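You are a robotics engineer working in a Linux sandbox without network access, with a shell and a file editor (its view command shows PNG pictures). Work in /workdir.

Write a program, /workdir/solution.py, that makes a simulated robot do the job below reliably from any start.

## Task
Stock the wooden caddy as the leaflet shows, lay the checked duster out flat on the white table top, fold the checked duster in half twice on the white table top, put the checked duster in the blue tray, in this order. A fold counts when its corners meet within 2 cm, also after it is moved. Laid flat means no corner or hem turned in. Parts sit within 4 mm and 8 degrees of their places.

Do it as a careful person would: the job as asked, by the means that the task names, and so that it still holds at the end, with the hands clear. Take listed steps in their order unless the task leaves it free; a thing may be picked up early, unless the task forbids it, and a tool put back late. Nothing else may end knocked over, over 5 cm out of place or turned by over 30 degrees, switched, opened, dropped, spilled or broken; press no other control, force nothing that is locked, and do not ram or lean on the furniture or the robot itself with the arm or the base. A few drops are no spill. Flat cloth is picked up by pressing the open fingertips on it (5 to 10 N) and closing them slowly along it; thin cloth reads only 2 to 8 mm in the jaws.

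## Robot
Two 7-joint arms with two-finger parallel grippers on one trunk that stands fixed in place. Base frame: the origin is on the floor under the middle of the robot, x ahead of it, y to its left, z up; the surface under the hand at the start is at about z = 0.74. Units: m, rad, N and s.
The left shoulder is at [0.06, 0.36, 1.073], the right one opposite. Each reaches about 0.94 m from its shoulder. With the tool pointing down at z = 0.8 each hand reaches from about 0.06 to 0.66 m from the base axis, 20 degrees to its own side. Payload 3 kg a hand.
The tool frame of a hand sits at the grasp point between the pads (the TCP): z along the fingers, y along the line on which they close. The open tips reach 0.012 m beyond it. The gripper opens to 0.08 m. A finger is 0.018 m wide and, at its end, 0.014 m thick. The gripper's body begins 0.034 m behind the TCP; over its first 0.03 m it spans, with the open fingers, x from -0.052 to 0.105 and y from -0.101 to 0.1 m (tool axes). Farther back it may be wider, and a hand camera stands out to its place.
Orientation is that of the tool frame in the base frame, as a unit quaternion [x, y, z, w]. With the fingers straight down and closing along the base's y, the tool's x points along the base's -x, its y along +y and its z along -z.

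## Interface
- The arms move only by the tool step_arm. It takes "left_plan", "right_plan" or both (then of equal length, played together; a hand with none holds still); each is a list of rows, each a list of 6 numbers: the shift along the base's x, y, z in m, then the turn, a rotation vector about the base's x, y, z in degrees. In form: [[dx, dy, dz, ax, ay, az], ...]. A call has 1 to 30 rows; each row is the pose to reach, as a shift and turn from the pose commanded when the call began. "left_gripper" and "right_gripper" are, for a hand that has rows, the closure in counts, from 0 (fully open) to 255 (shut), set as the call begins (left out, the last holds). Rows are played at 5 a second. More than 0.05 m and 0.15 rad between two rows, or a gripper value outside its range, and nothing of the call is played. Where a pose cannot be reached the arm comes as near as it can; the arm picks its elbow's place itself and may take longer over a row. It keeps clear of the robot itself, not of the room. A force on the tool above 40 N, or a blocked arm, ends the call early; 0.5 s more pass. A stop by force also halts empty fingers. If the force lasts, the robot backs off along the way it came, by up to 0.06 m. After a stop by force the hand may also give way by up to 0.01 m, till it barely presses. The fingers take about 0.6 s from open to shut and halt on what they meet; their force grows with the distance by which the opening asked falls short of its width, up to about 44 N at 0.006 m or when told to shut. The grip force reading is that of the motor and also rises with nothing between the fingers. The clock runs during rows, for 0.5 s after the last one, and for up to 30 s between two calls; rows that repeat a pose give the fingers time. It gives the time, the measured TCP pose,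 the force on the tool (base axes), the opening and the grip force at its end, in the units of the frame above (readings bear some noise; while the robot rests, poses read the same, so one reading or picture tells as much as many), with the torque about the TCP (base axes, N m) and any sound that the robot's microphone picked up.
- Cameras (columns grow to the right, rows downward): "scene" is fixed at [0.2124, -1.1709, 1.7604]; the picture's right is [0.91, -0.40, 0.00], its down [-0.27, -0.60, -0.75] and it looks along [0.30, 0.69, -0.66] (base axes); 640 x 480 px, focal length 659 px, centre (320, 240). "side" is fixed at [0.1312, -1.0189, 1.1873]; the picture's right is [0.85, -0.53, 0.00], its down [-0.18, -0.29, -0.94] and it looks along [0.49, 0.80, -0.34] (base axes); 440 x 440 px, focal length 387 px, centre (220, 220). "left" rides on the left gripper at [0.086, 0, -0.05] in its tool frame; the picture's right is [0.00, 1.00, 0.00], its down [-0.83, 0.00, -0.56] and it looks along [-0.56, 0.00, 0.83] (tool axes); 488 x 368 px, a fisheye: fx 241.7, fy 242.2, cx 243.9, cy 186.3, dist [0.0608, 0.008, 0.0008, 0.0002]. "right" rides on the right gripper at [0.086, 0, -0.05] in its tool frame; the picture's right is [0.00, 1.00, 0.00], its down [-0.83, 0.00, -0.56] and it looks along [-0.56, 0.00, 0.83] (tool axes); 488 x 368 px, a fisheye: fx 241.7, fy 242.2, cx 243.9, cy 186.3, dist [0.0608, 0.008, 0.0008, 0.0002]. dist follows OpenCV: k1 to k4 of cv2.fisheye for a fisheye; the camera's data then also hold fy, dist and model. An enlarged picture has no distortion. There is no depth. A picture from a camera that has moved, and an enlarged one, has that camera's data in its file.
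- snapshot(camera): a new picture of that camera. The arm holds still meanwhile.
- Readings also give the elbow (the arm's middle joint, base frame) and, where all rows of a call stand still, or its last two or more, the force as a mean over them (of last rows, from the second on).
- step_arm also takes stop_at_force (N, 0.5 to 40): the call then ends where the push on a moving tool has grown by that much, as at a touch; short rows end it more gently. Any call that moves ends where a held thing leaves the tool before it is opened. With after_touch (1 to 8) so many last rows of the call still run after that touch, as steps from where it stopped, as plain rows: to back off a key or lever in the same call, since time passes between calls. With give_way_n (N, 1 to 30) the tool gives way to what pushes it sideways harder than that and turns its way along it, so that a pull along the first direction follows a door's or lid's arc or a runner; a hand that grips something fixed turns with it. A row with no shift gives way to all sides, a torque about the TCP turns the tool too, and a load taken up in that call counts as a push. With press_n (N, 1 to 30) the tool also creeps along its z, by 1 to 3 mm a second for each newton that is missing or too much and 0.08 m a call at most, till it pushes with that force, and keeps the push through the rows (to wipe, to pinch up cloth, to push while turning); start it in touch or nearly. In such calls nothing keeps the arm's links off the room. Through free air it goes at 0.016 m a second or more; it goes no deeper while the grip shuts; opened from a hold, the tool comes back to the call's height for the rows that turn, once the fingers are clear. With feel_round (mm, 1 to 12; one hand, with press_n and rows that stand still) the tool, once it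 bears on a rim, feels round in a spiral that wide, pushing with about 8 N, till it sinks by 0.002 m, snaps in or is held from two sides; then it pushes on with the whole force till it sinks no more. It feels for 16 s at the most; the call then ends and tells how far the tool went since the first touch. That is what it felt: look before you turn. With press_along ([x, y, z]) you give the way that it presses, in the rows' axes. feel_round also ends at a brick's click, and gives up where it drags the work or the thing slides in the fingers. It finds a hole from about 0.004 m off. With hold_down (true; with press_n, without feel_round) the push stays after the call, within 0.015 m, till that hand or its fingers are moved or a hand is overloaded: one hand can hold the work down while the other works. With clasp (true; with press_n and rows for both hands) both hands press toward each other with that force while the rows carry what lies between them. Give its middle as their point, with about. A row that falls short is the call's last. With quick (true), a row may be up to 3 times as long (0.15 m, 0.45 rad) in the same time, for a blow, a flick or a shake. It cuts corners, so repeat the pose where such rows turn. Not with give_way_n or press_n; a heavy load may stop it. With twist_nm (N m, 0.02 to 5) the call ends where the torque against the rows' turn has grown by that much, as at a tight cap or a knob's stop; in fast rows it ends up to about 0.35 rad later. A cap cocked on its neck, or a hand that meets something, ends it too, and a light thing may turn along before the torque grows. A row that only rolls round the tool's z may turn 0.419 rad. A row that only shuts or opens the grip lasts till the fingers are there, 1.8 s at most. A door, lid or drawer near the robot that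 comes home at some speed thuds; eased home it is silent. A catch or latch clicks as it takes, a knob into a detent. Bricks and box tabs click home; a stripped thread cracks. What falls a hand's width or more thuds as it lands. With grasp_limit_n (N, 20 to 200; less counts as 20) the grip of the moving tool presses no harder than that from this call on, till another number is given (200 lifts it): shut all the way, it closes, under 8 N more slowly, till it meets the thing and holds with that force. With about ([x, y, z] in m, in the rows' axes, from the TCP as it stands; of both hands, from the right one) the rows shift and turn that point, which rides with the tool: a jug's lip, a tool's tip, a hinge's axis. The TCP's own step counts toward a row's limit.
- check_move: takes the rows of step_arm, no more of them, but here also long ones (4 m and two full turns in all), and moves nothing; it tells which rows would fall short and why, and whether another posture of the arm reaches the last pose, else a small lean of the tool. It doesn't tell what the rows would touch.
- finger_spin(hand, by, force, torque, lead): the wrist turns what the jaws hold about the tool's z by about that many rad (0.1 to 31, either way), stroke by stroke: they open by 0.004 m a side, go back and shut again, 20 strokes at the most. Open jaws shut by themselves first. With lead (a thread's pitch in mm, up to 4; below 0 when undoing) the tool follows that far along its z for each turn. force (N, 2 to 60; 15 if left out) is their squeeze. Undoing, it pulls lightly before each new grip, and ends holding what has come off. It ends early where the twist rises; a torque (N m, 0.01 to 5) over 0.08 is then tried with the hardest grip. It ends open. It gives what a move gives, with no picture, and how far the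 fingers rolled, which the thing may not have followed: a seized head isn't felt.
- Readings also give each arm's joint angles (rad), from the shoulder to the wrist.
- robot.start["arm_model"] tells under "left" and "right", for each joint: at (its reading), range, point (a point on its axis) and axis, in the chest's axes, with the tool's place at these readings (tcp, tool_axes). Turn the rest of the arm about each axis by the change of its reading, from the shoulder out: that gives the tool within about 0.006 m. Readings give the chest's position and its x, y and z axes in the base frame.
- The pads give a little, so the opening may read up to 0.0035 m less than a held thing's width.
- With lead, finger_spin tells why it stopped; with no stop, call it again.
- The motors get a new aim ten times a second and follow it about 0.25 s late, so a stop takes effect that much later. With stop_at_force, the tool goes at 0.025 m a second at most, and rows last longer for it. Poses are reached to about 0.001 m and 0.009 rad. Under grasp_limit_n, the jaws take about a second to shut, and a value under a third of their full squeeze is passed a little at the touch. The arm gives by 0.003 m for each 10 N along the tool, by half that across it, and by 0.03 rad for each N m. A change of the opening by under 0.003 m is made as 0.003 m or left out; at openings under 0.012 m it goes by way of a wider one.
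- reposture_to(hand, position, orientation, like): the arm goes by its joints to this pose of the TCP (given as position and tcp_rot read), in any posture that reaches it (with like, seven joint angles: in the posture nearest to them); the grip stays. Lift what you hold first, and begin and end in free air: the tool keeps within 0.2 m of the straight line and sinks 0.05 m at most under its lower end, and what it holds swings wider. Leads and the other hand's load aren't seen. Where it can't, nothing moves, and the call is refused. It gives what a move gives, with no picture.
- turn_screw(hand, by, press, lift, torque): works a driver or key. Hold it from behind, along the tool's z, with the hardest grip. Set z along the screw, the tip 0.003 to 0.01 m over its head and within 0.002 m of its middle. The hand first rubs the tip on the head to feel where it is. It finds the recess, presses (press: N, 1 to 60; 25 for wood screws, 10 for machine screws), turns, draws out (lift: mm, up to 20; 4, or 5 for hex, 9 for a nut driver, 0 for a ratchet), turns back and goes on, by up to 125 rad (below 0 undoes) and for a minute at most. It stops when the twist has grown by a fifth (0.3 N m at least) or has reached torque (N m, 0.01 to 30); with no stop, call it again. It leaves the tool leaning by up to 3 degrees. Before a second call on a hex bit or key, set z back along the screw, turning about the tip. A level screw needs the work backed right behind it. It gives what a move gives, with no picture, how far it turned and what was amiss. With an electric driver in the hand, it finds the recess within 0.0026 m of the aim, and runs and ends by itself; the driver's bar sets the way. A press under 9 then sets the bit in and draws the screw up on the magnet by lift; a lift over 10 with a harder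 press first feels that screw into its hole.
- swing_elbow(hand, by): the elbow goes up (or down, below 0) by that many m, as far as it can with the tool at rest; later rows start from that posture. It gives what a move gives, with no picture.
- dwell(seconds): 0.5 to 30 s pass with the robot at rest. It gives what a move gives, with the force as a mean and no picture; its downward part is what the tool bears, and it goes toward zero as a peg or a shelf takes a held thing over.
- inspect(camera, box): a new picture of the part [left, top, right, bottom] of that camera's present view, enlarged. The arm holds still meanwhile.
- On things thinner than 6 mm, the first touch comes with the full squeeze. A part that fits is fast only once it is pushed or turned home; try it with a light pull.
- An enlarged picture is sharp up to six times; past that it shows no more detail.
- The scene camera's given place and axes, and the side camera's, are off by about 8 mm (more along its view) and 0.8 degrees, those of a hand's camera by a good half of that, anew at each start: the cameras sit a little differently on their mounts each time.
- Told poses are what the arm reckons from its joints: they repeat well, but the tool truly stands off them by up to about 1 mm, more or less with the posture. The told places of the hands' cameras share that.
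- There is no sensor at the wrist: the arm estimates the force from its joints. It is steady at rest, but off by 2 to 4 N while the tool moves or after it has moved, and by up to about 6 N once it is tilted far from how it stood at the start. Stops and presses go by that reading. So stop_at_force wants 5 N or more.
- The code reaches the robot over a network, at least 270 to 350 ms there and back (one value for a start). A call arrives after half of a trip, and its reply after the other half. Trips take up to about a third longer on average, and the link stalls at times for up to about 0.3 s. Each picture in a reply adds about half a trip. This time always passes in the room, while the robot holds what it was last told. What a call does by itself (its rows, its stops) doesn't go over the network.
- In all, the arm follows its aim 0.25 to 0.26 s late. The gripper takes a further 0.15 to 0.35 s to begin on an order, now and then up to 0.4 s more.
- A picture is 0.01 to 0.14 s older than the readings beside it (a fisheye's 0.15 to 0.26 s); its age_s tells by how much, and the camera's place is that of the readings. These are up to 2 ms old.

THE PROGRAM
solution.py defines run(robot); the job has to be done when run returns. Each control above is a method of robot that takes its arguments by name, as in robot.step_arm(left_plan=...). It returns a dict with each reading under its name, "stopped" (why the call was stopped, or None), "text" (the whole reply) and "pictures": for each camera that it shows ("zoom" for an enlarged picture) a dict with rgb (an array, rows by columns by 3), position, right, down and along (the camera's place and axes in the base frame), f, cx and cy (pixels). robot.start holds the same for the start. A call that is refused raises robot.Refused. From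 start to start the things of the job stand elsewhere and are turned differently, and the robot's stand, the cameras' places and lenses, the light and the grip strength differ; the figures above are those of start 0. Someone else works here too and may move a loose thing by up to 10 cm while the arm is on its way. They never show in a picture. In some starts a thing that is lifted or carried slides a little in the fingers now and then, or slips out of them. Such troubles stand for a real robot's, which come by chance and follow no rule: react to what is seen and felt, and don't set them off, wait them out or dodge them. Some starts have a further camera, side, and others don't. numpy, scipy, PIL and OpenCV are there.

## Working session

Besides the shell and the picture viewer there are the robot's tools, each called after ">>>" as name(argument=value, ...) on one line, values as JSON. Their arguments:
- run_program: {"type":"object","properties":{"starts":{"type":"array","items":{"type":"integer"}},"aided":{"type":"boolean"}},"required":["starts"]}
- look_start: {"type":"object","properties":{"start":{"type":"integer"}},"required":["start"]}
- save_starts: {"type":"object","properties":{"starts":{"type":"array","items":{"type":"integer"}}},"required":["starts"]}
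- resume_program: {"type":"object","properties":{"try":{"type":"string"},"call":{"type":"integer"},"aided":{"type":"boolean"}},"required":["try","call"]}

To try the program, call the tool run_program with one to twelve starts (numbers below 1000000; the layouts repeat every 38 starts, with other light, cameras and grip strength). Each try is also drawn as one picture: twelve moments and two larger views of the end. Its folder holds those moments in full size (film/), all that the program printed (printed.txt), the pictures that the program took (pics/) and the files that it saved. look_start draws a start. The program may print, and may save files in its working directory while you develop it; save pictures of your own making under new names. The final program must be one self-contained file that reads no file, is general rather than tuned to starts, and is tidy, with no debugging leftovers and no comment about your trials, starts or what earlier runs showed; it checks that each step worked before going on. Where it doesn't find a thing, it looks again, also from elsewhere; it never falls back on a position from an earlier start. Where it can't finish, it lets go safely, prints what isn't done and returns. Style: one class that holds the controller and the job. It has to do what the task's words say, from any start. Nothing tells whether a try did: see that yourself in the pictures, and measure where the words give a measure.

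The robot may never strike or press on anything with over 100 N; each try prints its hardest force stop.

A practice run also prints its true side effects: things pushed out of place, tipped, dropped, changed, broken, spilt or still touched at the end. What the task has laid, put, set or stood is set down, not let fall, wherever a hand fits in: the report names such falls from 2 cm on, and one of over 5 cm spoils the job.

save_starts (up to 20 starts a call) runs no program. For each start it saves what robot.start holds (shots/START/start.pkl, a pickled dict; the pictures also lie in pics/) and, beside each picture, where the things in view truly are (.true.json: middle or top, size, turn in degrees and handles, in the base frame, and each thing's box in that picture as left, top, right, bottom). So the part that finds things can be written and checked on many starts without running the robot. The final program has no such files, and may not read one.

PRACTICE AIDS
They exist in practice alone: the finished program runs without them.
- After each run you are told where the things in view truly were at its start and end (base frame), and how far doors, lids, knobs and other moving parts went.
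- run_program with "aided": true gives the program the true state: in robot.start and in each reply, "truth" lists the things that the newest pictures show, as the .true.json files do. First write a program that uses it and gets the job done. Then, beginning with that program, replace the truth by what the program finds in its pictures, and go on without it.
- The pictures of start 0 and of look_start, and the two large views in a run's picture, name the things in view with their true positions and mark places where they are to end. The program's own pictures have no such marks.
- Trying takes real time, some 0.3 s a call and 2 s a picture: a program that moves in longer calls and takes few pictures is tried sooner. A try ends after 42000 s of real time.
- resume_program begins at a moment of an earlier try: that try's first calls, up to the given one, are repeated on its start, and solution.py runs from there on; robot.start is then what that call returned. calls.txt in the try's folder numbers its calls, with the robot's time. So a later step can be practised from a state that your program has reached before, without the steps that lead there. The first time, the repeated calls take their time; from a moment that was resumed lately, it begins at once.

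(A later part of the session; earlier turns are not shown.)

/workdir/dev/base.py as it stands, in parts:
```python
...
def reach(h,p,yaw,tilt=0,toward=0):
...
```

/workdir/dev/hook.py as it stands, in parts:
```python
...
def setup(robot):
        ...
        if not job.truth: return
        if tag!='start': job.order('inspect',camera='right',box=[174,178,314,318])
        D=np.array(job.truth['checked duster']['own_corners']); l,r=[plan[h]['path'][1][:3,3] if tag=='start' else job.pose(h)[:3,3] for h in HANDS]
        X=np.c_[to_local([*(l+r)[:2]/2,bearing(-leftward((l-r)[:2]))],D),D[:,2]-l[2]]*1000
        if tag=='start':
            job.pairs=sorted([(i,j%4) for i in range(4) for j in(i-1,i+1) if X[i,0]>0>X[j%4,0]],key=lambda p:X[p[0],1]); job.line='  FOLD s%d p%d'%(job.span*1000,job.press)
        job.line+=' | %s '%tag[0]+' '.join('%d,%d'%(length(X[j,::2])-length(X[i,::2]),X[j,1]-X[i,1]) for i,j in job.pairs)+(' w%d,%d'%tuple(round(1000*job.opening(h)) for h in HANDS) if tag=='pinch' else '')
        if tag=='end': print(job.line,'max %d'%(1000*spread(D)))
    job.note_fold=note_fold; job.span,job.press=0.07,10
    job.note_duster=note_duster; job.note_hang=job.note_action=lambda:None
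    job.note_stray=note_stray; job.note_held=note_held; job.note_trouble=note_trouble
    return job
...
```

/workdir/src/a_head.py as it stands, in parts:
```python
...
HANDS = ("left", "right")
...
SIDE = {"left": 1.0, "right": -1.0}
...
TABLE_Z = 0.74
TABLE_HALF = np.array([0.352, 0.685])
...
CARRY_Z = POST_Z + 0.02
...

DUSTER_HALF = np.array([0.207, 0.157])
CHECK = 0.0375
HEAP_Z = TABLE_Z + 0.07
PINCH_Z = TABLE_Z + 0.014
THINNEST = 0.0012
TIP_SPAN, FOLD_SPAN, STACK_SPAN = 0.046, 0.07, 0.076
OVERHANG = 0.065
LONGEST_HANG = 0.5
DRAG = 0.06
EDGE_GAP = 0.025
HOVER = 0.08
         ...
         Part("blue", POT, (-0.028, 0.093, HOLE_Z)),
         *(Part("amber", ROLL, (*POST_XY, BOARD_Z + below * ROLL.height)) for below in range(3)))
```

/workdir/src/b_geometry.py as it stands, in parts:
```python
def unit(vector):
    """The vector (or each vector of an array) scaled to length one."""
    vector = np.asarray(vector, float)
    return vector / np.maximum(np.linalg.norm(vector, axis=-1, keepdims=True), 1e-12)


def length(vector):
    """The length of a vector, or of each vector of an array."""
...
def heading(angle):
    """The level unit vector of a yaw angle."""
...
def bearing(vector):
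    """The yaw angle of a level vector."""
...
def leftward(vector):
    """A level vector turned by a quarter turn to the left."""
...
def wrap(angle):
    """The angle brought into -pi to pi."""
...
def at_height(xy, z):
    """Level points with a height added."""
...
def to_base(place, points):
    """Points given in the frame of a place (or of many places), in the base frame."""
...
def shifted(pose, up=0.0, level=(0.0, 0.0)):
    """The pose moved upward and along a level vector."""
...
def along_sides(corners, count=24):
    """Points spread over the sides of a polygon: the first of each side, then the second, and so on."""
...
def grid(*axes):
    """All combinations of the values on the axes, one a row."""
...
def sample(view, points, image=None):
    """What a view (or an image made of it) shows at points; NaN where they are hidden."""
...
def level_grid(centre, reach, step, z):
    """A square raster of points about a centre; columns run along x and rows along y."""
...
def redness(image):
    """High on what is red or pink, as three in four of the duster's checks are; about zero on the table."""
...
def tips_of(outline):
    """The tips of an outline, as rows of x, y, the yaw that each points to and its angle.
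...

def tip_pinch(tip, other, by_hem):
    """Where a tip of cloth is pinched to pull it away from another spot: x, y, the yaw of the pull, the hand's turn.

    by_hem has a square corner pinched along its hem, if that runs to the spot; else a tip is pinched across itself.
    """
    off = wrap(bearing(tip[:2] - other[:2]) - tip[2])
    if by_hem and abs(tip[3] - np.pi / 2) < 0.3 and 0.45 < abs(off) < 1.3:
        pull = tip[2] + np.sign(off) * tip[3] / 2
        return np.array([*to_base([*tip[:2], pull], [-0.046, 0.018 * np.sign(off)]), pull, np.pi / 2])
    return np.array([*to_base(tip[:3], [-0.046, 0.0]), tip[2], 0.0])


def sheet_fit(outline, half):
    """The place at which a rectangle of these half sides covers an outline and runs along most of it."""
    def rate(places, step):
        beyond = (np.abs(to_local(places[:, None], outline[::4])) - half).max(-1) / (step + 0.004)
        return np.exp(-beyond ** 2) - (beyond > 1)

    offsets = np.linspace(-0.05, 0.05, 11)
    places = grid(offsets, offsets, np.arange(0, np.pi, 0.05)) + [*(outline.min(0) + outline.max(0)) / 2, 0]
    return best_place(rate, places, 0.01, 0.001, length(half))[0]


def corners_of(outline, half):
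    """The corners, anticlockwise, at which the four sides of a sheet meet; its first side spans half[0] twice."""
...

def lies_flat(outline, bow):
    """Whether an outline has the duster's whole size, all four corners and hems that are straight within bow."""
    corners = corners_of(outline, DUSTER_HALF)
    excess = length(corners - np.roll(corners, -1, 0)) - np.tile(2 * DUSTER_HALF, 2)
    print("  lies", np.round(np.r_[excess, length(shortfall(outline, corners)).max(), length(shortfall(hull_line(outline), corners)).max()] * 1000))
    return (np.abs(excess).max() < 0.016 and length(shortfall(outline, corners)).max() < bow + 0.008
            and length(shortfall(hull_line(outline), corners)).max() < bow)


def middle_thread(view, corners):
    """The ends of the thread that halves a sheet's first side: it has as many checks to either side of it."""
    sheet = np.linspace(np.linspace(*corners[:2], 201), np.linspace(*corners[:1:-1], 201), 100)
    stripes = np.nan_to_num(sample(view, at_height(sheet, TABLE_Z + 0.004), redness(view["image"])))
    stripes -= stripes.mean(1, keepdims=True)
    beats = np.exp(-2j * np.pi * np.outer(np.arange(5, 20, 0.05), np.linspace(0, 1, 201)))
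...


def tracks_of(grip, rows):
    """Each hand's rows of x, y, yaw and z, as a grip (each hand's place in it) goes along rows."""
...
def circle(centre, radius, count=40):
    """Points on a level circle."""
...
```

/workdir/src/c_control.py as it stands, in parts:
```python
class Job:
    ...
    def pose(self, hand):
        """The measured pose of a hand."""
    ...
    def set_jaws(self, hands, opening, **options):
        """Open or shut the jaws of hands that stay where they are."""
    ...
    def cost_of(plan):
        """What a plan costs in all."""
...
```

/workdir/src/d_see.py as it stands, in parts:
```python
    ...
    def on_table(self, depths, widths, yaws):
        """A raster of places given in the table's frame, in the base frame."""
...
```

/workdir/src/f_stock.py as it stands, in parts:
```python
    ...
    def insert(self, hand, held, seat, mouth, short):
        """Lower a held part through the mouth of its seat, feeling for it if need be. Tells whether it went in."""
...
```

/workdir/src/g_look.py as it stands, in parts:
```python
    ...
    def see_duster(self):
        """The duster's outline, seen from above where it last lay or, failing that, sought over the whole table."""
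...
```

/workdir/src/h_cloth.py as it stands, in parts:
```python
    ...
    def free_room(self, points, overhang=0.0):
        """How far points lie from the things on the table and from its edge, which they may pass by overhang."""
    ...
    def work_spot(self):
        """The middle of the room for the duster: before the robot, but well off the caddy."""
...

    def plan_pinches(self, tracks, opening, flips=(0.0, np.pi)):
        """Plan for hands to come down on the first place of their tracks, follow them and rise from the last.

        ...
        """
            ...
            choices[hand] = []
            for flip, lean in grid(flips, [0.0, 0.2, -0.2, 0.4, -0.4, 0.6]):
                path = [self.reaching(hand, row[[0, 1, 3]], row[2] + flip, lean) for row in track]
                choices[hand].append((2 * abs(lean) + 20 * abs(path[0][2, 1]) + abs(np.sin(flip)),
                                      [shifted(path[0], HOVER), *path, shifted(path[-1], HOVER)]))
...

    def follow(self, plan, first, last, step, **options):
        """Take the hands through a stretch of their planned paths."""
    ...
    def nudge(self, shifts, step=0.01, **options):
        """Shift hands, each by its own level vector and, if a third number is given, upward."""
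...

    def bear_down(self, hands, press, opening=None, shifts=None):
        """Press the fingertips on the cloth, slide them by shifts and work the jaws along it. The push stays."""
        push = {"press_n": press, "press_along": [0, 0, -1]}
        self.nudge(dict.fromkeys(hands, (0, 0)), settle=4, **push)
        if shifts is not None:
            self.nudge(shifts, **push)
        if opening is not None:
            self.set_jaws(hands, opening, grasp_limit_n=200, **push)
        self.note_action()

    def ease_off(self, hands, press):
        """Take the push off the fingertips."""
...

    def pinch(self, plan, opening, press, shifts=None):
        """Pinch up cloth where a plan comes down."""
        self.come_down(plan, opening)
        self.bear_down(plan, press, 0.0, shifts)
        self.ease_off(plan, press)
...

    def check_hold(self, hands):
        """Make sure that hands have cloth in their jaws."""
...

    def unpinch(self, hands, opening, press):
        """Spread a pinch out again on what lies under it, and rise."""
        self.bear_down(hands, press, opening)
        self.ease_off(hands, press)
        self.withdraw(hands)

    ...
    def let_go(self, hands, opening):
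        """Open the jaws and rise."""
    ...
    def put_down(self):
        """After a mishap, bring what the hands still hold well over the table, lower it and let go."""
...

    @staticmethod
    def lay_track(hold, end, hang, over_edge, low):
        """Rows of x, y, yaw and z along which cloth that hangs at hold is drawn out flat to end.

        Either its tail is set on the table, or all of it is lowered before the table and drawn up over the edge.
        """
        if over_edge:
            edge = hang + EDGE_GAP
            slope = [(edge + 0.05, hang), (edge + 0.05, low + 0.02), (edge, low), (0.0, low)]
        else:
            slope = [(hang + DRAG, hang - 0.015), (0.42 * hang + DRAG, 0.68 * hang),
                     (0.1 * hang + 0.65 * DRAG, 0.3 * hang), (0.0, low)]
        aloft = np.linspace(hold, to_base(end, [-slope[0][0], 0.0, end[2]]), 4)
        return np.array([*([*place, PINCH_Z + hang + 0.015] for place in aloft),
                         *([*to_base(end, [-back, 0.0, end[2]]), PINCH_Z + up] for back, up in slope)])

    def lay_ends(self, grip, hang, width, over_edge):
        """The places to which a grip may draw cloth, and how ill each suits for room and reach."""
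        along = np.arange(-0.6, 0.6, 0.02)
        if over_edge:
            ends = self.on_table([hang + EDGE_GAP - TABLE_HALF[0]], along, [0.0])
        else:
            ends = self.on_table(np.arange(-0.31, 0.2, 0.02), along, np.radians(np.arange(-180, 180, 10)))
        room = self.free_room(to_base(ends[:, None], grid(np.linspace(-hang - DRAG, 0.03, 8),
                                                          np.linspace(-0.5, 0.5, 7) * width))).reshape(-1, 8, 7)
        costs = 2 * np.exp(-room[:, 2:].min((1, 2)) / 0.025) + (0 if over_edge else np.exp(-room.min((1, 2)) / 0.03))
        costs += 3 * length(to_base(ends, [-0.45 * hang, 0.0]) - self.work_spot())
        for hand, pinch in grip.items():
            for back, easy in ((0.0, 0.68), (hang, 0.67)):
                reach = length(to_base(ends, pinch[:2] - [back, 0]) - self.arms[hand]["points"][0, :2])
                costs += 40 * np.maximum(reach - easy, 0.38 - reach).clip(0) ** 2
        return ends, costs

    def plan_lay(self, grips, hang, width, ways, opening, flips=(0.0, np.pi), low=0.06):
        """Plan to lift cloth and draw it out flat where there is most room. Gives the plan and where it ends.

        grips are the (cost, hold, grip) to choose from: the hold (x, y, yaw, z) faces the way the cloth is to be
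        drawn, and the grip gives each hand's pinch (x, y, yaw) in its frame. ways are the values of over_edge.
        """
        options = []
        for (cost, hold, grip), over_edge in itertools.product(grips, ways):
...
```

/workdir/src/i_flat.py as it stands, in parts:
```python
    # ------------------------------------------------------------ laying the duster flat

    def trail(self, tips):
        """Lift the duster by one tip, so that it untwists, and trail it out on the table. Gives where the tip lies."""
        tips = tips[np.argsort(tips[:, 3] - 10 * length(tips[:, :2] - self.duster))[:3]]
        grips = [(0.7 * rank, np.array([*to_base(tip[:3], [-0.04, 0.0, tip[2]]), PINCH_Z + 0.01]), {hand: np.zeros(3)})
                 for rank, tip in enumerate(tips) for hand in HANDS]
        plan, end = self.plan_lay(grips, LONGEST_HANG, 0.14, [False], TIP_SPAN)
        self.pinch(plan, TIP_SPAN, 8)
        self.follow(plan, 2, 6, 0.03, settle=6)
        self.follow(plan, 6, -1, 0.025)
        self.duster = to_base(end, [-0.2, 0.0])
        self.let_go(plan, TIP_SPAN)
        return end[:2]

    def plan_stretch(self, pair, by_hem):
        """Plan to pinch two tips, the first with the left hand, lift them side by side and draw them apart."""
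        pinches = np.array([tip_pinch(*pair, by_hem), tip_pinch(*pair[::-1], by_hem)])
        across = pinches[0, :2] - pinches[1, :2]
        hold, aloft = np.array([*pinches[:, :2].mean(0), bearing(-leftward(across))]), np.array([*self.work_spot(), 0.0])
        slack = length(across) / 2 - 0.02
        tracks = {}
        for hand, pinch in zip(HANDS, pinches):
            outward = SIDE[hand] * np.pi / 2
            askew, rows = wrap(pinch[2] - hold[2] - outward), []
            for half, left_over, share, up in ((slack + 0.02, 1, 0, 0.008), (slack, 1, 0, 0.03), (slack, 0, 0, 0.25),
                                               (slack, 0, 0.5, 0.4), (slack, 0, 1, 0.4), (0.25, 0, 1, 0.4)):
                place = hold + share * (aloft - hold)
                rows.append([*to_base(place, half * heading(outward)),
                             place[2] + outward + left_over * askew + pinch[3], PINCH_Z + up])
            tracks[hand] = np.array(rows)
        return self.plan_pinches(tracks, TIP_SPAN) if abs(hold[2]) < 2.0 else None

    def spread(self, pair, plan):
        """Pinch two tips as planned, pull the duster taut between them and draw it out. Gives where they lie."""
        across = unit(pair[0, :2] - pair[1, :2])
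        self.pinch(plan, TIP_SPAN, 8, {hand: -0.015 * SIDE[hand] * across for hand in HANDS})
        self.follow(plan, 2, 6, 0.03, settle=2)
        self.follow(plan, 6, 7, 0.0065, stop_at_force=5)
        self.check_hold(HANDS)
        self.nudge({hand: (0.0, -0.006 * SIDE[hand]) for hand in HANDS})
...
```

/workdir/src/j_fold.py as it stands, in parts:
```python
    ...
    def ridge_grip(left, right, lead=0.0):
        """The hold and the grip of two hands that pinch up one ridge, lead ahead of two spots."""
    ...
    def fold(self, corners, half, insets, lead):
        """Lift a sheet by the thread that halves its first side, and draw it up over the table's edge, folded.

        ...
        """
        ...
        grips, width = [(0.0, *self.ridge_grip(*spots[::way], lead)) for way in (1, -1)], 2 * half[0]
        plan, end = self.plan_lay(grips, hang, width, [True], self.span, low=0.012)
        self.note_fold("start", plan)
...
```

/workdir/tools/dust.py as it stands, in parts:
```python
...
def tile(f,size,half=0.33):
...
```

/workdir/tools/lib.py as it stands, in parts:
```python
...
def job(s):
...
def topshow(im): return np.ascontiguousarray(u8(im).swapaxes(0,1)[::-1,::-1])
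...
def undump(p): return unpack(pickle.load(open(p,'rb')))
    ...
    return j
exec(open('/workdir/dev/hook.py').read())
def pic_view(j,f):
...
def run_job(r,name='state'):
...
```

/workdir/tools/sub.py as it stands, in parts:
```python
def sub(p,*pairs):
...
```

View /workdir/view/a.png

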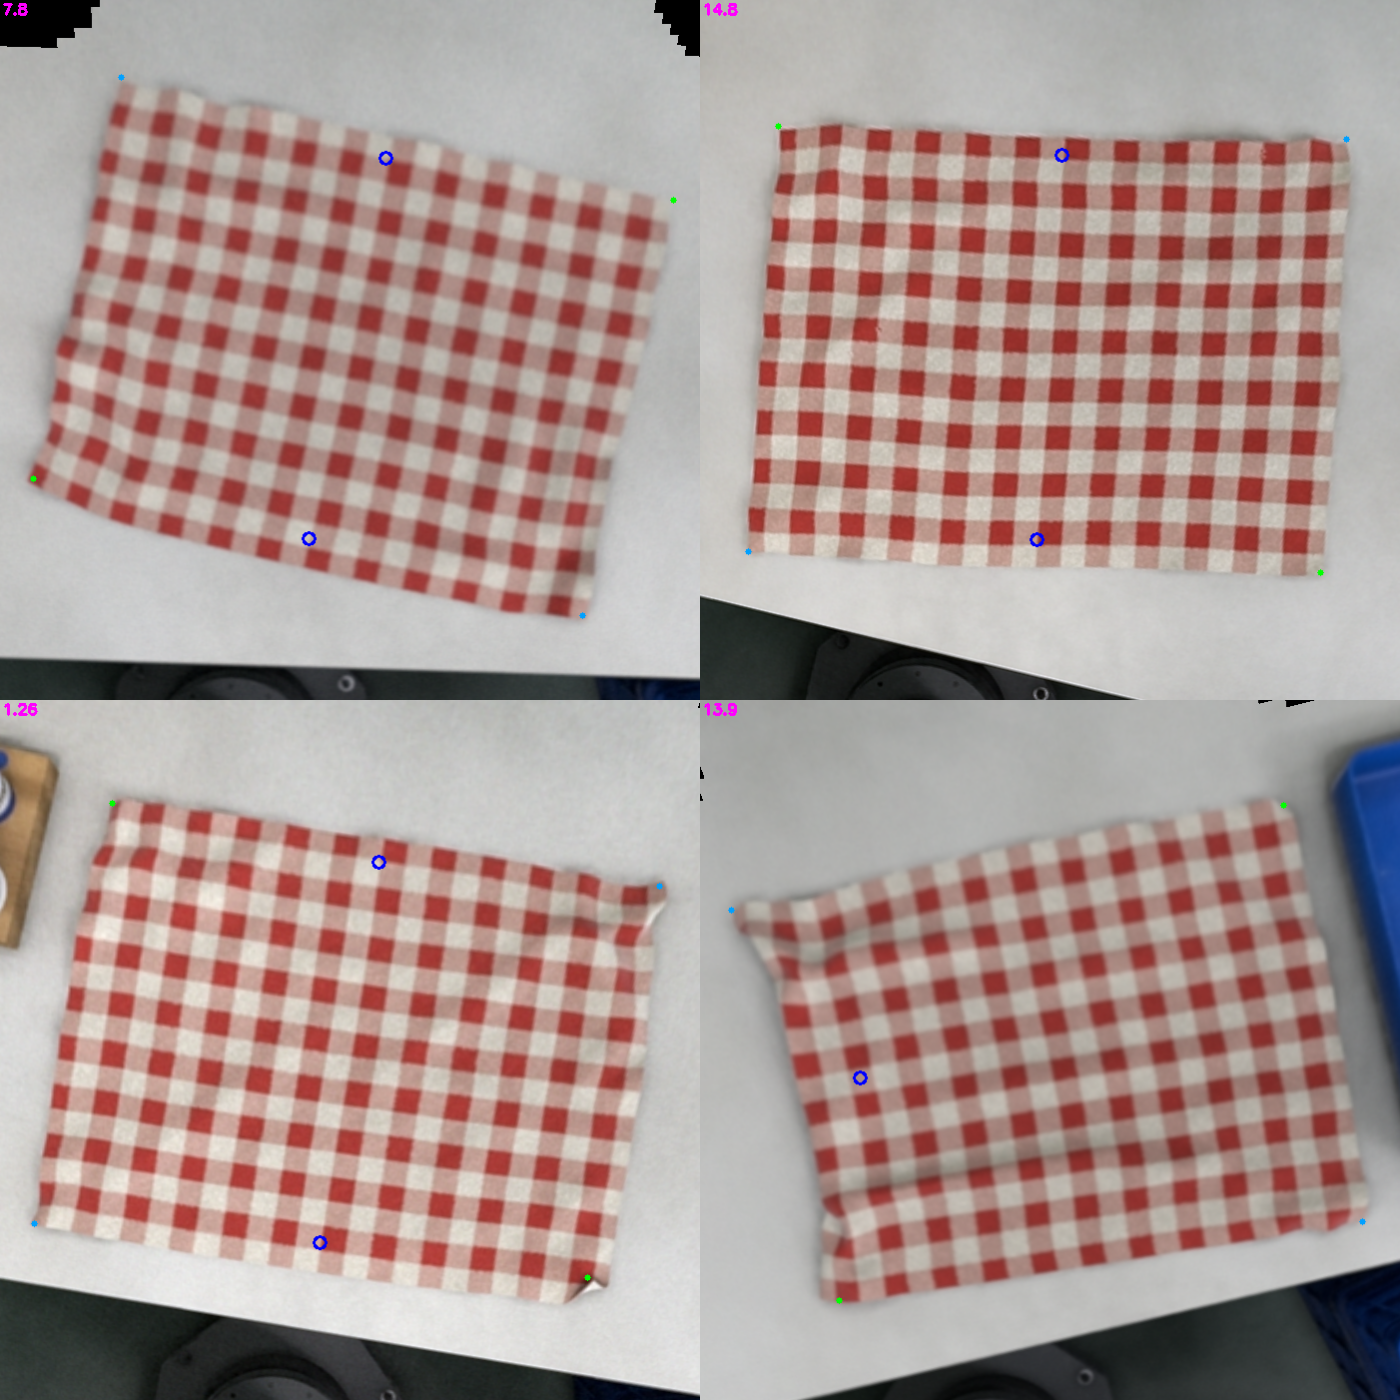

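```bash
cd /workdir && cat > tools/hem.py <<'E'
exec(open('/workdir/tools/lib.py').read())
import os
PER=0.0356
def hem_G(view,O):
    way=unit(np.roll(O,-9,0)-np.roll(O,9,0)); way=unit(ndimage.uniform_filter1d(way,9,axis=0,mode='wrap'))
    mid=ndimage.uniform_filter1d(O,17,axis=0,mode='wrap')
    d=0.003+PER*np.arange(12)/12
    pts=to_base(np.c_[mid,bearing(way)][:,None],grid(PER*(np.arange(8)-3.5)/8,d))
    im=view['image']; r=np.log((im[...,0]+8)/(im[...,1]+8))
    P=np.nan_to_num(sample(view,at_height(pts,TABLE_Z+0.004),r)).reshape(len(O),8,12)
    return (P.mean(1)*np.exp(-2j*np.pi*d/PER)).mean(1)/P.std()
if __name__=='__main__':
  for a in sys.argv[1:]:
    if not a.isdigit(): r='/workdir/runs/'+a; continue
    D=undump(r+'/dust%02d.pkl'%int(a)); O=D['outline']; G=hem_G(D['views'][-1],O); C=np.array(D['truth']['own_corners'])[:,:2]
    K=np.sort([length(O-c).argmin() for c in C]); out=[]
    for i,j in zip(K,np.r_[K[1:],K[0]+len(O)]):
        g=G[np.arange(i+15,j-15)%len(O)]; m=g.mean(); out.append('%d: |%.2f| ph %.0f sd %.0f'%((j-i)*2,abs(m),np.degrees(np.angle(m)),np.degrees(np.angle(g/m).std())))
    print(r[-7:],a,*out,sep='  ')
E
python3 tools/hem.py 060_start7 7 8 060_start14 7 8 060_start1 9 10 26 060_start13 9 060_start2 26
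```

```text
_start7  7  414: |0.46| ph 97 sd 5  302: |0.38| ph -42 sd 14  412: |0.48| ph -60 sd 4  308: |0.43| ph 154 sd 14
_start7  8  408: |0.46| ph 93 sd 5  298: |0.37| ph -39 sd 15  414: |0.48| ph -59 sd 4  308: |0.44| ph 153 sd 13
start14  7  398: |0.44| ph -78 sd 7  306: |0.45| ph -35 sd 4  412: |0.46| ph 156 sd 8  304: |0.45| ph 178 sd 8
start14  8  410: |0.40| ph -87 sd 11  306: |0.43| ph -44 sd 9  414: |0.46| ph 114 sd 5  314: |0.46| ph 138 sd 6
_start1  9  402: |0.44| ph -81 sd 4  300: |0.44| ph -35 sd 8  410: |0.47| ph 155 sd 10  294: |0.41| ph -155 sd 18
_start1  10  400: |0.41| ph -86 sd 8  314: |0.42| ph -36 sd 11  400: |0.47| ph 111 sd 3  316: |0.46| ph 150 sd 6
_start1  26  402: |0.41| ph -85 sd 10  314: |0.41| ph -39 sd 10  408: |0.47| ph 111 sd 2  316: |0.44| ph 148 sd 10
start13  9  410: |0.44| ph 98 sd 11  308: |0.32| ph -114 sd 42  382: |0.46| ph -60 sd 10  310: |0.47| ph 132 sd 6
_start2  26  420: |0.39| ph -76 sd 11  306: |0.47| ph 138 sd 6  396: |0.48| ph 114 sd 5  296: |0.43| ph -34 sd 10
```

```bash
cd /workdir && cat > tools/hem2.py <<'E'
__name__='x'; exec(open('/workdir/tools/hem.py').read())
cols,size=int(sys.argv[1]),int(sys.argv[2]); ims=[]; R=0.28
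for a in sys.argv[3:]:
    if not a.isdigit(): r='/workdir/runs/'+a; continue
    d=undump(r+'/dust%02d.pkl'%int(a)); O=d['outline']; c=(O.min(0)+O.max(0))/2; st=2*R/size
    im=topshow(sample(d['views'][-1],level_grid(c,R,st,TABLE_Z+0.003))*1.2); n=len(im)
    px=lambda p:tuple(np.int32(np.round((n-1)/2-(np.array(p)[1::-1]-c[::-1])/st)).tolist())
    h=(hem_G(d['views'][-1],O)*np.exp(-1j*np.radians(124))).real/0.45
    for p,v in zip(O,h):
        if abs(v)>0.5: cv2.circle(im,px(p),1+(abs(v)>0.7),(0,0,255) if v>0 else (255,200,0),-1)
    if d['truth']:
        for k,p in enumerate(d['truth']['own_corners']): cv2.circle(im,px(p),3,(0,255,0) if k%2 else (0,160,255),-1)
    cv2.putText(im,r.split('start')[1]+'.'+a,(2,14),0,0.5,(255,0,255),2); ims.append(cv2.resize(im,(size,size)))
montage(ims,cols,'/workdir/view/a.png')
E
python3 tools/hem2.py 6 320 060_start1 2 3 4 5 6 7 060_start13 2 3 4 5 6 7 060_start2 2 3 4 7 8 9 060_start8 2 3 4 5 6 7 060_start7 2 3 22 23 060_start14 2 3
```

```text
(no output)
```

View /workdir/view/a.png

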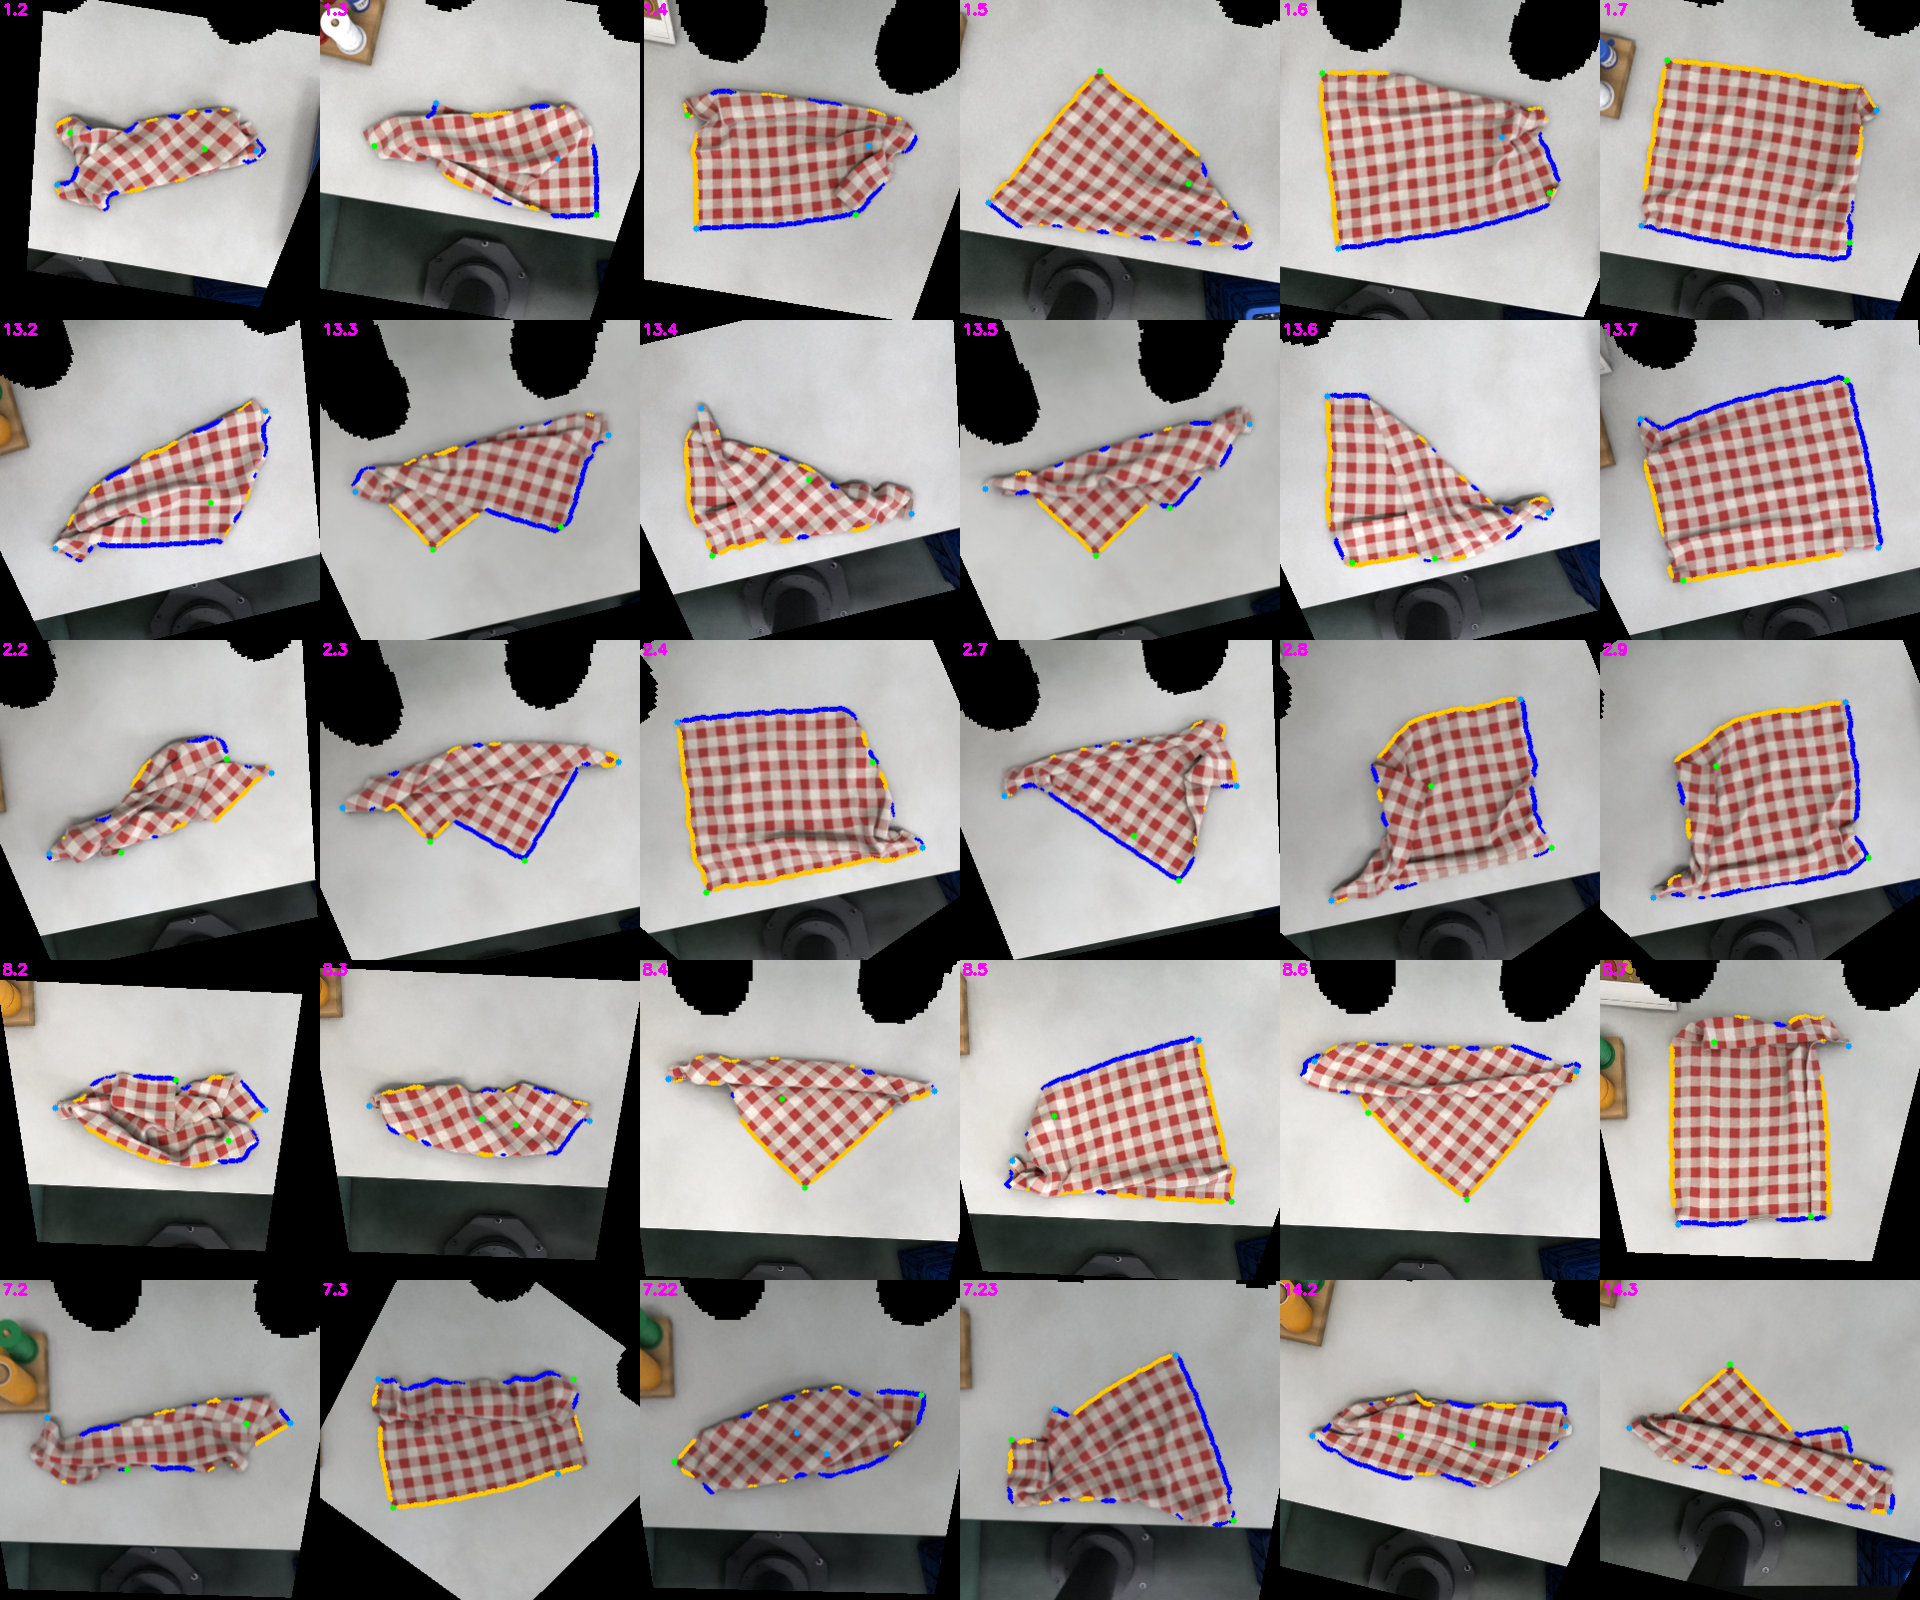

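```bash
cd /workdir && cp -r src src_060 && cat tools/sub.py && cat > /tmp/e.py <<'E'
import sys,re; sys.path.insert(0,'/workdir/tools')
from sub import sub
def cut(f,a,b,new):
    s=open(f).read(); i=s.index(a); j=s.index(b,i) if b else len(s); open(f,'w').write(s[:i]+new+s[j:])
sub('src/a_head.py','DUSTER_HALF = np.array([0.207, 0.157])\nCHECK = 0.0375','DUSTER_HALF = np.array([0.205, 0.155])\nCHECK = 0.0356\nHEM_STRIPE = 0.0055')
sub('src/a_head.py','TIP_SPAN, FOLD_SPAN, STACK_SPAN = 0.046, 0.07, 0.076\nOVERHANG = 0.065','TIP_SPAN, FOLD_SPAN, STACK_SPAN = 0.042, 0.07, 0.076\nINSET = 0.03\nNARROWEST = 0.16')
cut('src/b_geometry.py','def tip_pinch','def sheet_fit','''def hem_marks(view, outline):
    """Along an outline: about 1 on a red hem, -1 on a cream one, and unsteady on a fold.

    The first stripe runs along every hem at the same distance from it.
    """
    ways = ndimage.uniform_filter1d(np.roll(outline, -9, 0) - np.roll(outline, 9, 0), 9, axis=0, mode="wrap")
    places = np.c_[ndimage.uniform_filter1d(outline, 17, axis=0, mode="wrap"), bearing(ways)]
    patch = CHECK * grid(np.arange(-3.5, 4) / 8, np.arange(1, 13) / 12)
    points = at_height(to_base(places[:, None], patch), TABLE_Z + 0.004)
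    tones = np.nan_to_num(sample(view, points, redness(view["image"])))
    return (tones * np.cos(2 * np.pi * (patch[:, 1] - HEM_STRIPE) / CHECK)).mean(1) / (0.45 * tones.std() + 1e-6)


def hems_of(outline, marks):
    """The stretches of hem in an outline: their points, and at which of their two ends they meet another squarely."""
    kinds = np.round(ndimage.median_filter(marks, 21, mode="wrap")).clip(-1, 1)
    square, cut = np.zeros(len(outline), bool), 0
    for tip in tips_of(outline):
        cut = length(outline - tip[:2]).argmin()
        sides = (cut + np.outer([1, -1], np.arange(30))) % len(outline)
        kinds[sides[:, :15]], kinds[cut] = kinds[sides[:, 15:16]], 0
        square[sides[:, 1]] = abs(tip[3] - np.pi / 2) < 0.45 and np.abs(marks[sides[:, 14:]].mean(1)).min() > 0.55
    runs = [list(run) for kind, run in itertools.groupby(np.roll(np.arange(len(outline)), -cut), kinds.item) if kind]
    return [(outline[run], square[[run[0], run[-1]]]) for run in runs]


def holds_of(outline, marks):
    """Ways to take cloth with two hands, so that it hangs more open: by a hem, the more of it the better, or by tips."""
    holds = []
    for points, square in hems_of(outline, marks):
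        run = length(np.diff(points[::5], axis=0)).sum() + 0.01
        whole = np.abs(run - 2 * DUSTER_HALF).min() < 0.018
        merit, square = 0.3 + 2.5 * run + 0.6 * square.sum() + 0.5 * whole, square & (whole or not square.all())
        spare = length(points[0] - points[-1]) - NARROWEST - INSET * square.sum()
        insets = np.where(square, INSET, min(spare / max(2 - square.sum(), 1), 0.055))
        if spare > 0 and insets.min() > 0.006:
            ends = [way[int(inset / 0.002) - 2:][:16] for way, inset in zip((points, points[::-1]), insets)]
            spots = [end[0] + side * INSET * unit(leftward(end[-1] - end[0])) for end, side in zip(ends, (1, -1))]
            hang = np.interp(run, [0.3, 0.33, 0.34, 0.4], [0.365, 0.365, 0.29, 0.265])
            holds.append(Hold(merit, np.array(spots), hang, True))
    for pair in itertools.combinations(tips_of(outline), 2):
        spots = np.array([to_base(tip[:3], [-0.04, 0.0]) for tip in pair])
        if length(spots[0] - spots[1]) > 0.28:
            holds.append(Hold(1.3 + length(spots[0] - spots[1]) - 0.2 * (pair[0][3] + pair[1][3]), spots, 0.27, False))
    return holds


''')
cut('src/b_geometry.py','def lies_flat','def middle_thread','''def lies_flat(outline, marks, slack):
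    """Whether an outline is four whole, straight hems with their corners, give or take slack."""
    corners = corners_of(outline, DUSTER_HALF)
    excess = length(corners - np.roll(corners, -1, 0)) - np.tile(2 * DUSTER_HALF, 2)
    ways = outline - along_sides(corners, 14)[:, None]
    misses, marks = length(ways).min(1), marks[length(ways).argmin(1)].reshape(-1, 4)[1:-1]
    print("  lies", np.round(np.r_[excess, misses[:4].max(), misses[4:-4].max()] * 1000), marks.mean(0).round(2))
    return (np.abs(excess).max() < 0.011 + slack and misses.max() < 0.009 + slack
            and (marks.mean(0)[:2] * marks.mean(0)[2:]).max() < -0.4)


''')
sub('src/a_head.py','''

def unit(''' if 0 else '''             for below in range(3)))''' if 0 else '''for below in range(3)))
''','''for below in range(3)))

# A way to take cloth: how much it promises, the two spots to pinch, how far it will hang and whether by a hem.
Hold = namedtuple("Hold", "merit spots hang by_hem")
''')
f='src/h_cloth.py'
cut(f,'    @staticmethod\n    def lay_track',None,'''    @staticmethod
    def lay_track(hold, end, hang, over_edge, heights):
        """Rows of x, y, yaw and z along which cloth is lifted at hold and drawn out flat to end.

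        Either its tail is set on the table, or all of it is lowered before the table and drawn up over the edge.
        heights tell how far it rises straight up at most, how high it is drawn along and how high that ends.
        """
        rise, low, last = heights
        if over_edge:
            edge = hang + EDGE_GAP
            slope = [(edge + 0.05, hang + 0.015), (edge + 0.05, low + 0.02), (edge, low), (0.05, low)]
        else:
            slope = [(hang + DRAG, hang + 0.015), (0.6 * hang + 0.7 * DRAG, 0.7 * hang), (0.13, 0.11), (0.06, 0.05)]
        aloft = np.linspace(hold, to_base(end, [-slope[0][0], 0.0, end[2]]), 4)[:3]
        return np.array([*([*place, PINCH_Z + up + 0.015] for place, up in zip(aloft, (min(rise, hang), hang, hang))),
                         *([*to_base(end, [-back, 0.0, end[2]]), PINCH_Z + up]
                           for back, up in (*slope, (0.017, (low + 2 * last) / 3), (0.0, last)))])

    def lay_ends(self, grip, hang, width, over_edge):
        """The places to which a grip may draw cloth, and how ill each suits for room and reach."""
        along = np.arange(-0.6, 0.6, 0.02)
        if over_edge:
            ends = self.on_table([hang + EDGE_GAP - TABLE_HALF[0]], along, [0.0])
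        else:
            ends = self.on_table(np.arange(-0.31, 0.2, 0.02), along, np.radians(np.arange(-180, 180, 10)))
        room = self.free_room(to_base(ends[:, None], grid(np.linspace(-hang - DRAG, 0.03, 8),
                                                          np.linspace(-0.5, 0.5, 7) * width))).reshape(-1, 8, 7)
        costs = 2 * np.exp(-room[:, 1 + over_edge:].min((1, 2)) / 0.025)
        costs += 0 if over_edge else np.exp(-room.min((1, 2)) / 0.03)
        costs += 3 * length(to_base(ends, [-0.45 * hang, 0.0]) - self.work_spot())
        for (hand, pinch), (back, easy) in itertools.product(grip.items(), ((0.0, 0.68), (hang, 0.67))):
            arm = to_base(ends, pinch[:2] - [back, 0]) - self.arms[hand]["points"][0, :2]
            costs += 40 * np.maximum(length(arm) - easy, 0.38 - length(arm)).clip(0) ** 2
            if len(grip) == 2:
                askew = wrap(ends[:, 2] + bearing(pinch[:2]) - bearing(arm))
                costs += 100 * (0.12 + 0.25 * back - SIDE[hand] * 2 * length(pinch[:2]) * askew).clip(0) ** 2
        return ends, costs

    def plan_lay(self, grips, hang, width, ways, opening, heights):
        """Plan to lift cloth and draw it out flat where there is most room. Gives the cost, the plan and its end.

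        grips are the (cost, hold, grip) to choose from: the hold (x, y, yaw, z) faces the way the cloth is to be
        drawn, and the grip gives each hand's pinch (x, y, yaw) in its frame. ways are the values of over_edge.
        """
        options = []
        for cost, hold, grip in grips:
            start = self.plan_pinches(tracks_of(grip, hold[None]), opening)
            for over_edge in ways if start else ():
                ends, costs = self.lay_ends(grip, hang, width, over_edge)
                facing = bearing(grip["left"][:2]) - np.pi / 2 if len(grip) == 2 else -hold[2]
                turns = wrap(ends[:, 2] + facing) - wrap(hold[2] + facing)
                costs += cost + ways.index(over_edge) + 0.15 * np.abs(turns) + self.cost_of(start)
                for _ in range(4 if over_edge else 8):
                    best = costs.argmin()
                    options.append((costs[best], hold, grip, np.r_[ends[best, :2], hold[2] + turns[best]], over_edge))
                    costs[length(ends[:, :2] - ends[best, :2]) + 0.15 * np.abs(turns - turns[best]) < 0.055] = np.inf
        for cost, hold, grip, end, over_edge in sorted(options, key=lambda option: option[0])[:16]:
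            rows = np.vstack([hold, self.lay_track(hold[:3], end, hang, over_edge, heights)])
            plan = cost < 25 and self.plan_pinches(tracks_of(grip, rows), opening)
            if plan:
                print("  lay", round(cost, 2), *grip, end, over_edge, round(self.cost_of(plan), 1))
                return cost, plan, end
        raise RuntimeError("the hands cannot lay it out")
''')
open('src/i_flat.py','w').write('''
    # ------------------------------------------------------------ laying the duster flat

    def trail(self, tips):
        """Lift the duster by one tip, so that it untwists, and trail it out on the table. Gives where the tip lies."""
        grips = [(0.7 * rank, np.array([*to_base(tip[:3], [-0.04, 0.0, tip[2]]), PINCH_Z + 0.01]), {hand: np.zeros(3)})
                 for rank, tip in enumerate(tips[:3]) for hand in HANDS]
        _, plan, end = self.plan_lay(grips, LONGEST_HANG, 0.14, [False], TIP_SPAN, (LONGEST_HANG, 0.05, 0.02))
        print("  act tr")
        self.pinch(plan, TIP_SPAN, 8)
        self.follow(plan, 2, 6, 0.03, settle=6)
        self.follow(plan, 6, -1, 0.025)
        self.duster = to_base(end, [-0.2, 0.0])
        self.let_go(plan, TIP_SPAN)

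    def plan_spread(self, hold):
        """Plan to lay the duster out from a hold. A hem is drawn ahead; tips are drawn toward the robot."""
        grips, outward = [], leftward(hold.spots[0] - hold.spots[1])
        for way, back in itertools.product((1, -1), (False, True)):
            place, grip = self.ridge_grip(*hold.spots[::way])
            if back:
                place[2], grip = wrap(place[2] + np.pi), {hand: -pinch for hand, pinch in grip.items()}
            grips.append((6.0 * (heading(place[2]) @ outward < 0) if hold.by_hem else 2.0 * (not back), place, grip))
        width = max(length(outward) + 2 * INSET, 2 * DUSTER_HALF[1])
        return self.plan_lay(grips, hold.hang, width, [True, False], TIP_SPAN, (0.24, 0.05, 0.006))

    def pull_taut(self, plan, station):
        """Draw the hands apart till the cloth between them is taut, and widen the rest of their plan to match."""
        across = unit(self.aim["left"][:2, 3] - self.aim["right"][:2, 3])
        shifts = {}
        for hand in HANDS:
            arm = self.aim[hand][:2, 3] - self.arms[hand]["points"][0, :2]
            shifts[hand] = 0.06 * SIDE[hand] * across
            shifts[hand] *= length(arm + shifts[hand]) < max(0.72, length(arm) + 0.005)
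        if self.nudge(shifts, 0.005, stop_at_force=5):
            self.nudge({hand: -0.006 * SIDE[hand] * across for hand in HANDS})
        self.check_hold(HANDS)
        print("  taut %.3f" % length(self.aim["left"][:2, 3] - self.aim["right"][:2, 3]))
        for hand, way in plan.items():
            way["path"] = [shifted(pose, 0.0, (self.aim[hand] - way["path"][station])[:2, 3]) for pose in way["path"]]

    def spread(self, hold, plan, end):
        """Lift the duster with both hands as planned, pull it taut between them and draw it out on the table."""
        print("  act %s%.1f" % ("H" if hold.by_hem else "D", hold.merit), end)
        self.pinch(plan, TIP_SPAN, 8)
        self.follow(plan, 2, 6, 0.03, settle=2)
        self.pull_taut(plan, 5)
        self.note_hang()
        self.follow(plan, 6, -3, 0.02)
        self.follow(plan, -3, -1, 0.01)
        self.duster = to_base(end, [-hold.hang / 2, 0.0])
        across = unit(self.aim["left"][:2, 3] - self.aim["right"][:2, 3])
        self.unpinch(plan, TIP_SPAN, 7, {hand: 0.008 * SIDE[hand] * across for hand in HANDS})

    def open_up(self, outline, marks, held):
        """Lift the duster and lay it down more open. What hung free the last time is better than the spots held."""
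        def stale(spots):
            return sum(length(spots - spot).min() < 0.07 for spot in held)

        best, most = None, 0.3
        holds = [hold._replace(merit=hold.merit - 0.2 * stale(hold.spots)) for hold in holds_of(outline, marks)]
        print("  holds", [(round(hold.merit, 2), hold.by_hem) for hold in holds])
        for hold in sorted(holds, key=lambda hold: -hold.merit):
            if hold.merit > most + 0.1:
                with suppress(RuntimeError):
                    cost, *how = self.plan_spread(hold)
                    if hold.merit - 0.08 * cost > most:
                        best, most = (hold, *how), hold.merit - 0.08 * cost
        if best is not None:
            self.spread(*best)
        else:
            self.trail(sorted(tips_of(outline), key=lambda tip: tip[3] + stale(tip[:2]) - 10 * length(tip[:2] - self.duster)))

    def lay_flat(self):
        """Open the duster up till it lies flat. Gives its corners."""
        held = []
        for attempt in range(self.rounds):
            outline = self.see_duster()
            marks = hem_marks(self.duster_view, outline)
            if lies_flat(outline, marks, 0.0005 * max(attempt - 8, 0)):
                print("  flat True")
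                return corners_of(outline, DUSTER_HALF)
            try:
                self.open_up(outline, marks, held)
            except RuntimeError as trouble:
                print(f"Trouble in laying the duster out: {trouble}")
                self.put_down()
            held = [pose[:2, 3] for pose in self.aim.values() if pose[2, 3] < CARRY_Z + HOVER]
        raise RuntimeError("it would not lie flat")

''')
sub(f,'''    def bear_down(self, hands, press, opening=None, shifts=None):
        """Press the fingertips on the cloth, slide them by shifts and work the jaws along it. The push stays."""''','''    def bear_down(self, hands, press, opening, shifts=None):
        """Press the fingertips on the cloth, work the jaws along it and slide them by shifts. The push stays."""''',
'''        if shifts is not None:
            self.nudge(shifts, **push)
        if opening is not None:
            self.set_jaws(hands, opening, grasp_limit_n=200, **push)
''','''        self.set_jaws(hands, opening, grasp_limit_n=200, **push)
        if shifts is not None:
            self.nudge(shifts, **push)
''','def pinch(self, plan, opening, press, shifts=None)','def pinch(self, plan, opening, press)','self.bear_down(plan, press, 0.0, shifts)','self.bear_down(plan, press, 0.0)',
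'def unpinch(self, hands, opening, press)','def unpinch(self, hands, opening, press, shifts=None)','self.bear_down(hands, press, opening)\n','self.bear_down(hands, press, opening, shifts)\n',
'def plan_pinches(self, tracks, opening, flips=(0.0, np.pi))','def plan_pinches(self, tracks, opening)','grid(flips, [0.0,','grid([0.0, np.pi], [0.0,',' + abs(np.sin(flip)),',',')
sub('src/j_fold.py','plan, end = self.plan_lay(grips, hang, width, [True], self.span, low=0.012)','_, plan, end = self.plan_lay(grips, hang, width, [True], self.span, (hang, 0.012, 0.012))')
sub('dev/hook.py','job.span,job.press=0.07,10','job.span,job.press=0.07,10; job.rounds=12')
sub('src/a_head.py','EDGE_GAP = 0.025','EDGE_GAP = 0.035')
E
python3 /tmp/e.py && cat >> tools/sub.py <<'E'
def cut(f,a,b,new):
    s=open(f).read(); i=s.index(a); j=s.index(b,i) if b else len(s); open(f,'w').write(s[:i]+new+s[j:])
E
cat > tools/choose.py <<'E'
# choose.py cols size run k... : what open_up would do in saved states
exec(open('/workdir/tools/lib.py').read())
import io,contextlib
cols,size=int(sys.argv[1]),int(sys.argv[2]); ims=[]; R=0.3
for a in sys.argv[3:]:
    if not a.isdigit(): r='/workdir/runs/'+a; continue
    d=undump(r+'/dust%02d.pkl'%int(a)); O=d['outline']; c=(O.min(0)+O.max(0))/2; st=2*R/size
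    im=topshow(sample(d['views'][-1],level_grid(c,R,st,TABLE_Z+0.003))*1.2); n=len(im)
    px=lambda p:tuple(np.int32(np.round((n-1)/2-(np.array(p)[1::-1]-c[::-1])/st)).tolist())
    j=run_job(r,'dust%02d'%int(a)); m=hem_marks(d['views'][-1],O); res=[]
    j.spread=lambda *x:res.append(x); j.trail=lambda t:None; t0=time.time(); out=io.StringIO()
    with contextlib.redirect_stdout(out): j.open_up(O,m,[])
    for P,sq in hems_of(O,m):
        if len(P)>30:
            cv2.polylines(im,[np.array([px(p) for p in P])],False,(255,200,0),2)
            for p,s in zip(P[[0,-1]],sq):
                if s: cv2.circle(im,px(p),4,(0,200,0),-1)
    tag='tr'
    if res:
        hold,plan,end=res[0]; l=[l for l in out.getvalue().split('\n') if str(end) in l][0]
        for h in HANDS: cv2.circle(im,px(plan[h]['path'][1][:2,3]),6,(0,0,255) if h=='left' else (0,200,255),2)
        cv2.arrowedLine(im,px(to_base(end,[-hold.hang,0])),px(end),(0,0,0),1)
        tag='%.1f %s c%s'%(hold.merit,'e' if 'True' in l else 'd',l.split()[1])
    cv2.putText(im,r.split('start')[1]+'.'+a+' '+tag+' %.0fs'%(time.time()-t0),(2,14),0,0.5,(255,0,255),2); ims.append(cv2.resize(im,(size,size)))
montage(ims,cols,'/workdir/view/a.png')
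E
python3 tools/choose.py 6 300 060_start1 2 3 4 5 6 7 060_start13 2 3 4 5 6 7 060_start2 2 3 4 7 8 9 060_start8 2 3 4 5 6 7 060_start7 2 3 22 23 060_start14 2 3
```

```text
def sub(p,*pairs):
    p='/workdir/src/'+p if '/' not in p else p; s=open(p).read()
    for a,b in zip(pairs[::2],pairs[1::2]):
        assert s.count(a)==1,(p,a,s.count(a)); s=s.replace(a,b)
    open(p,'w').write(s)
```

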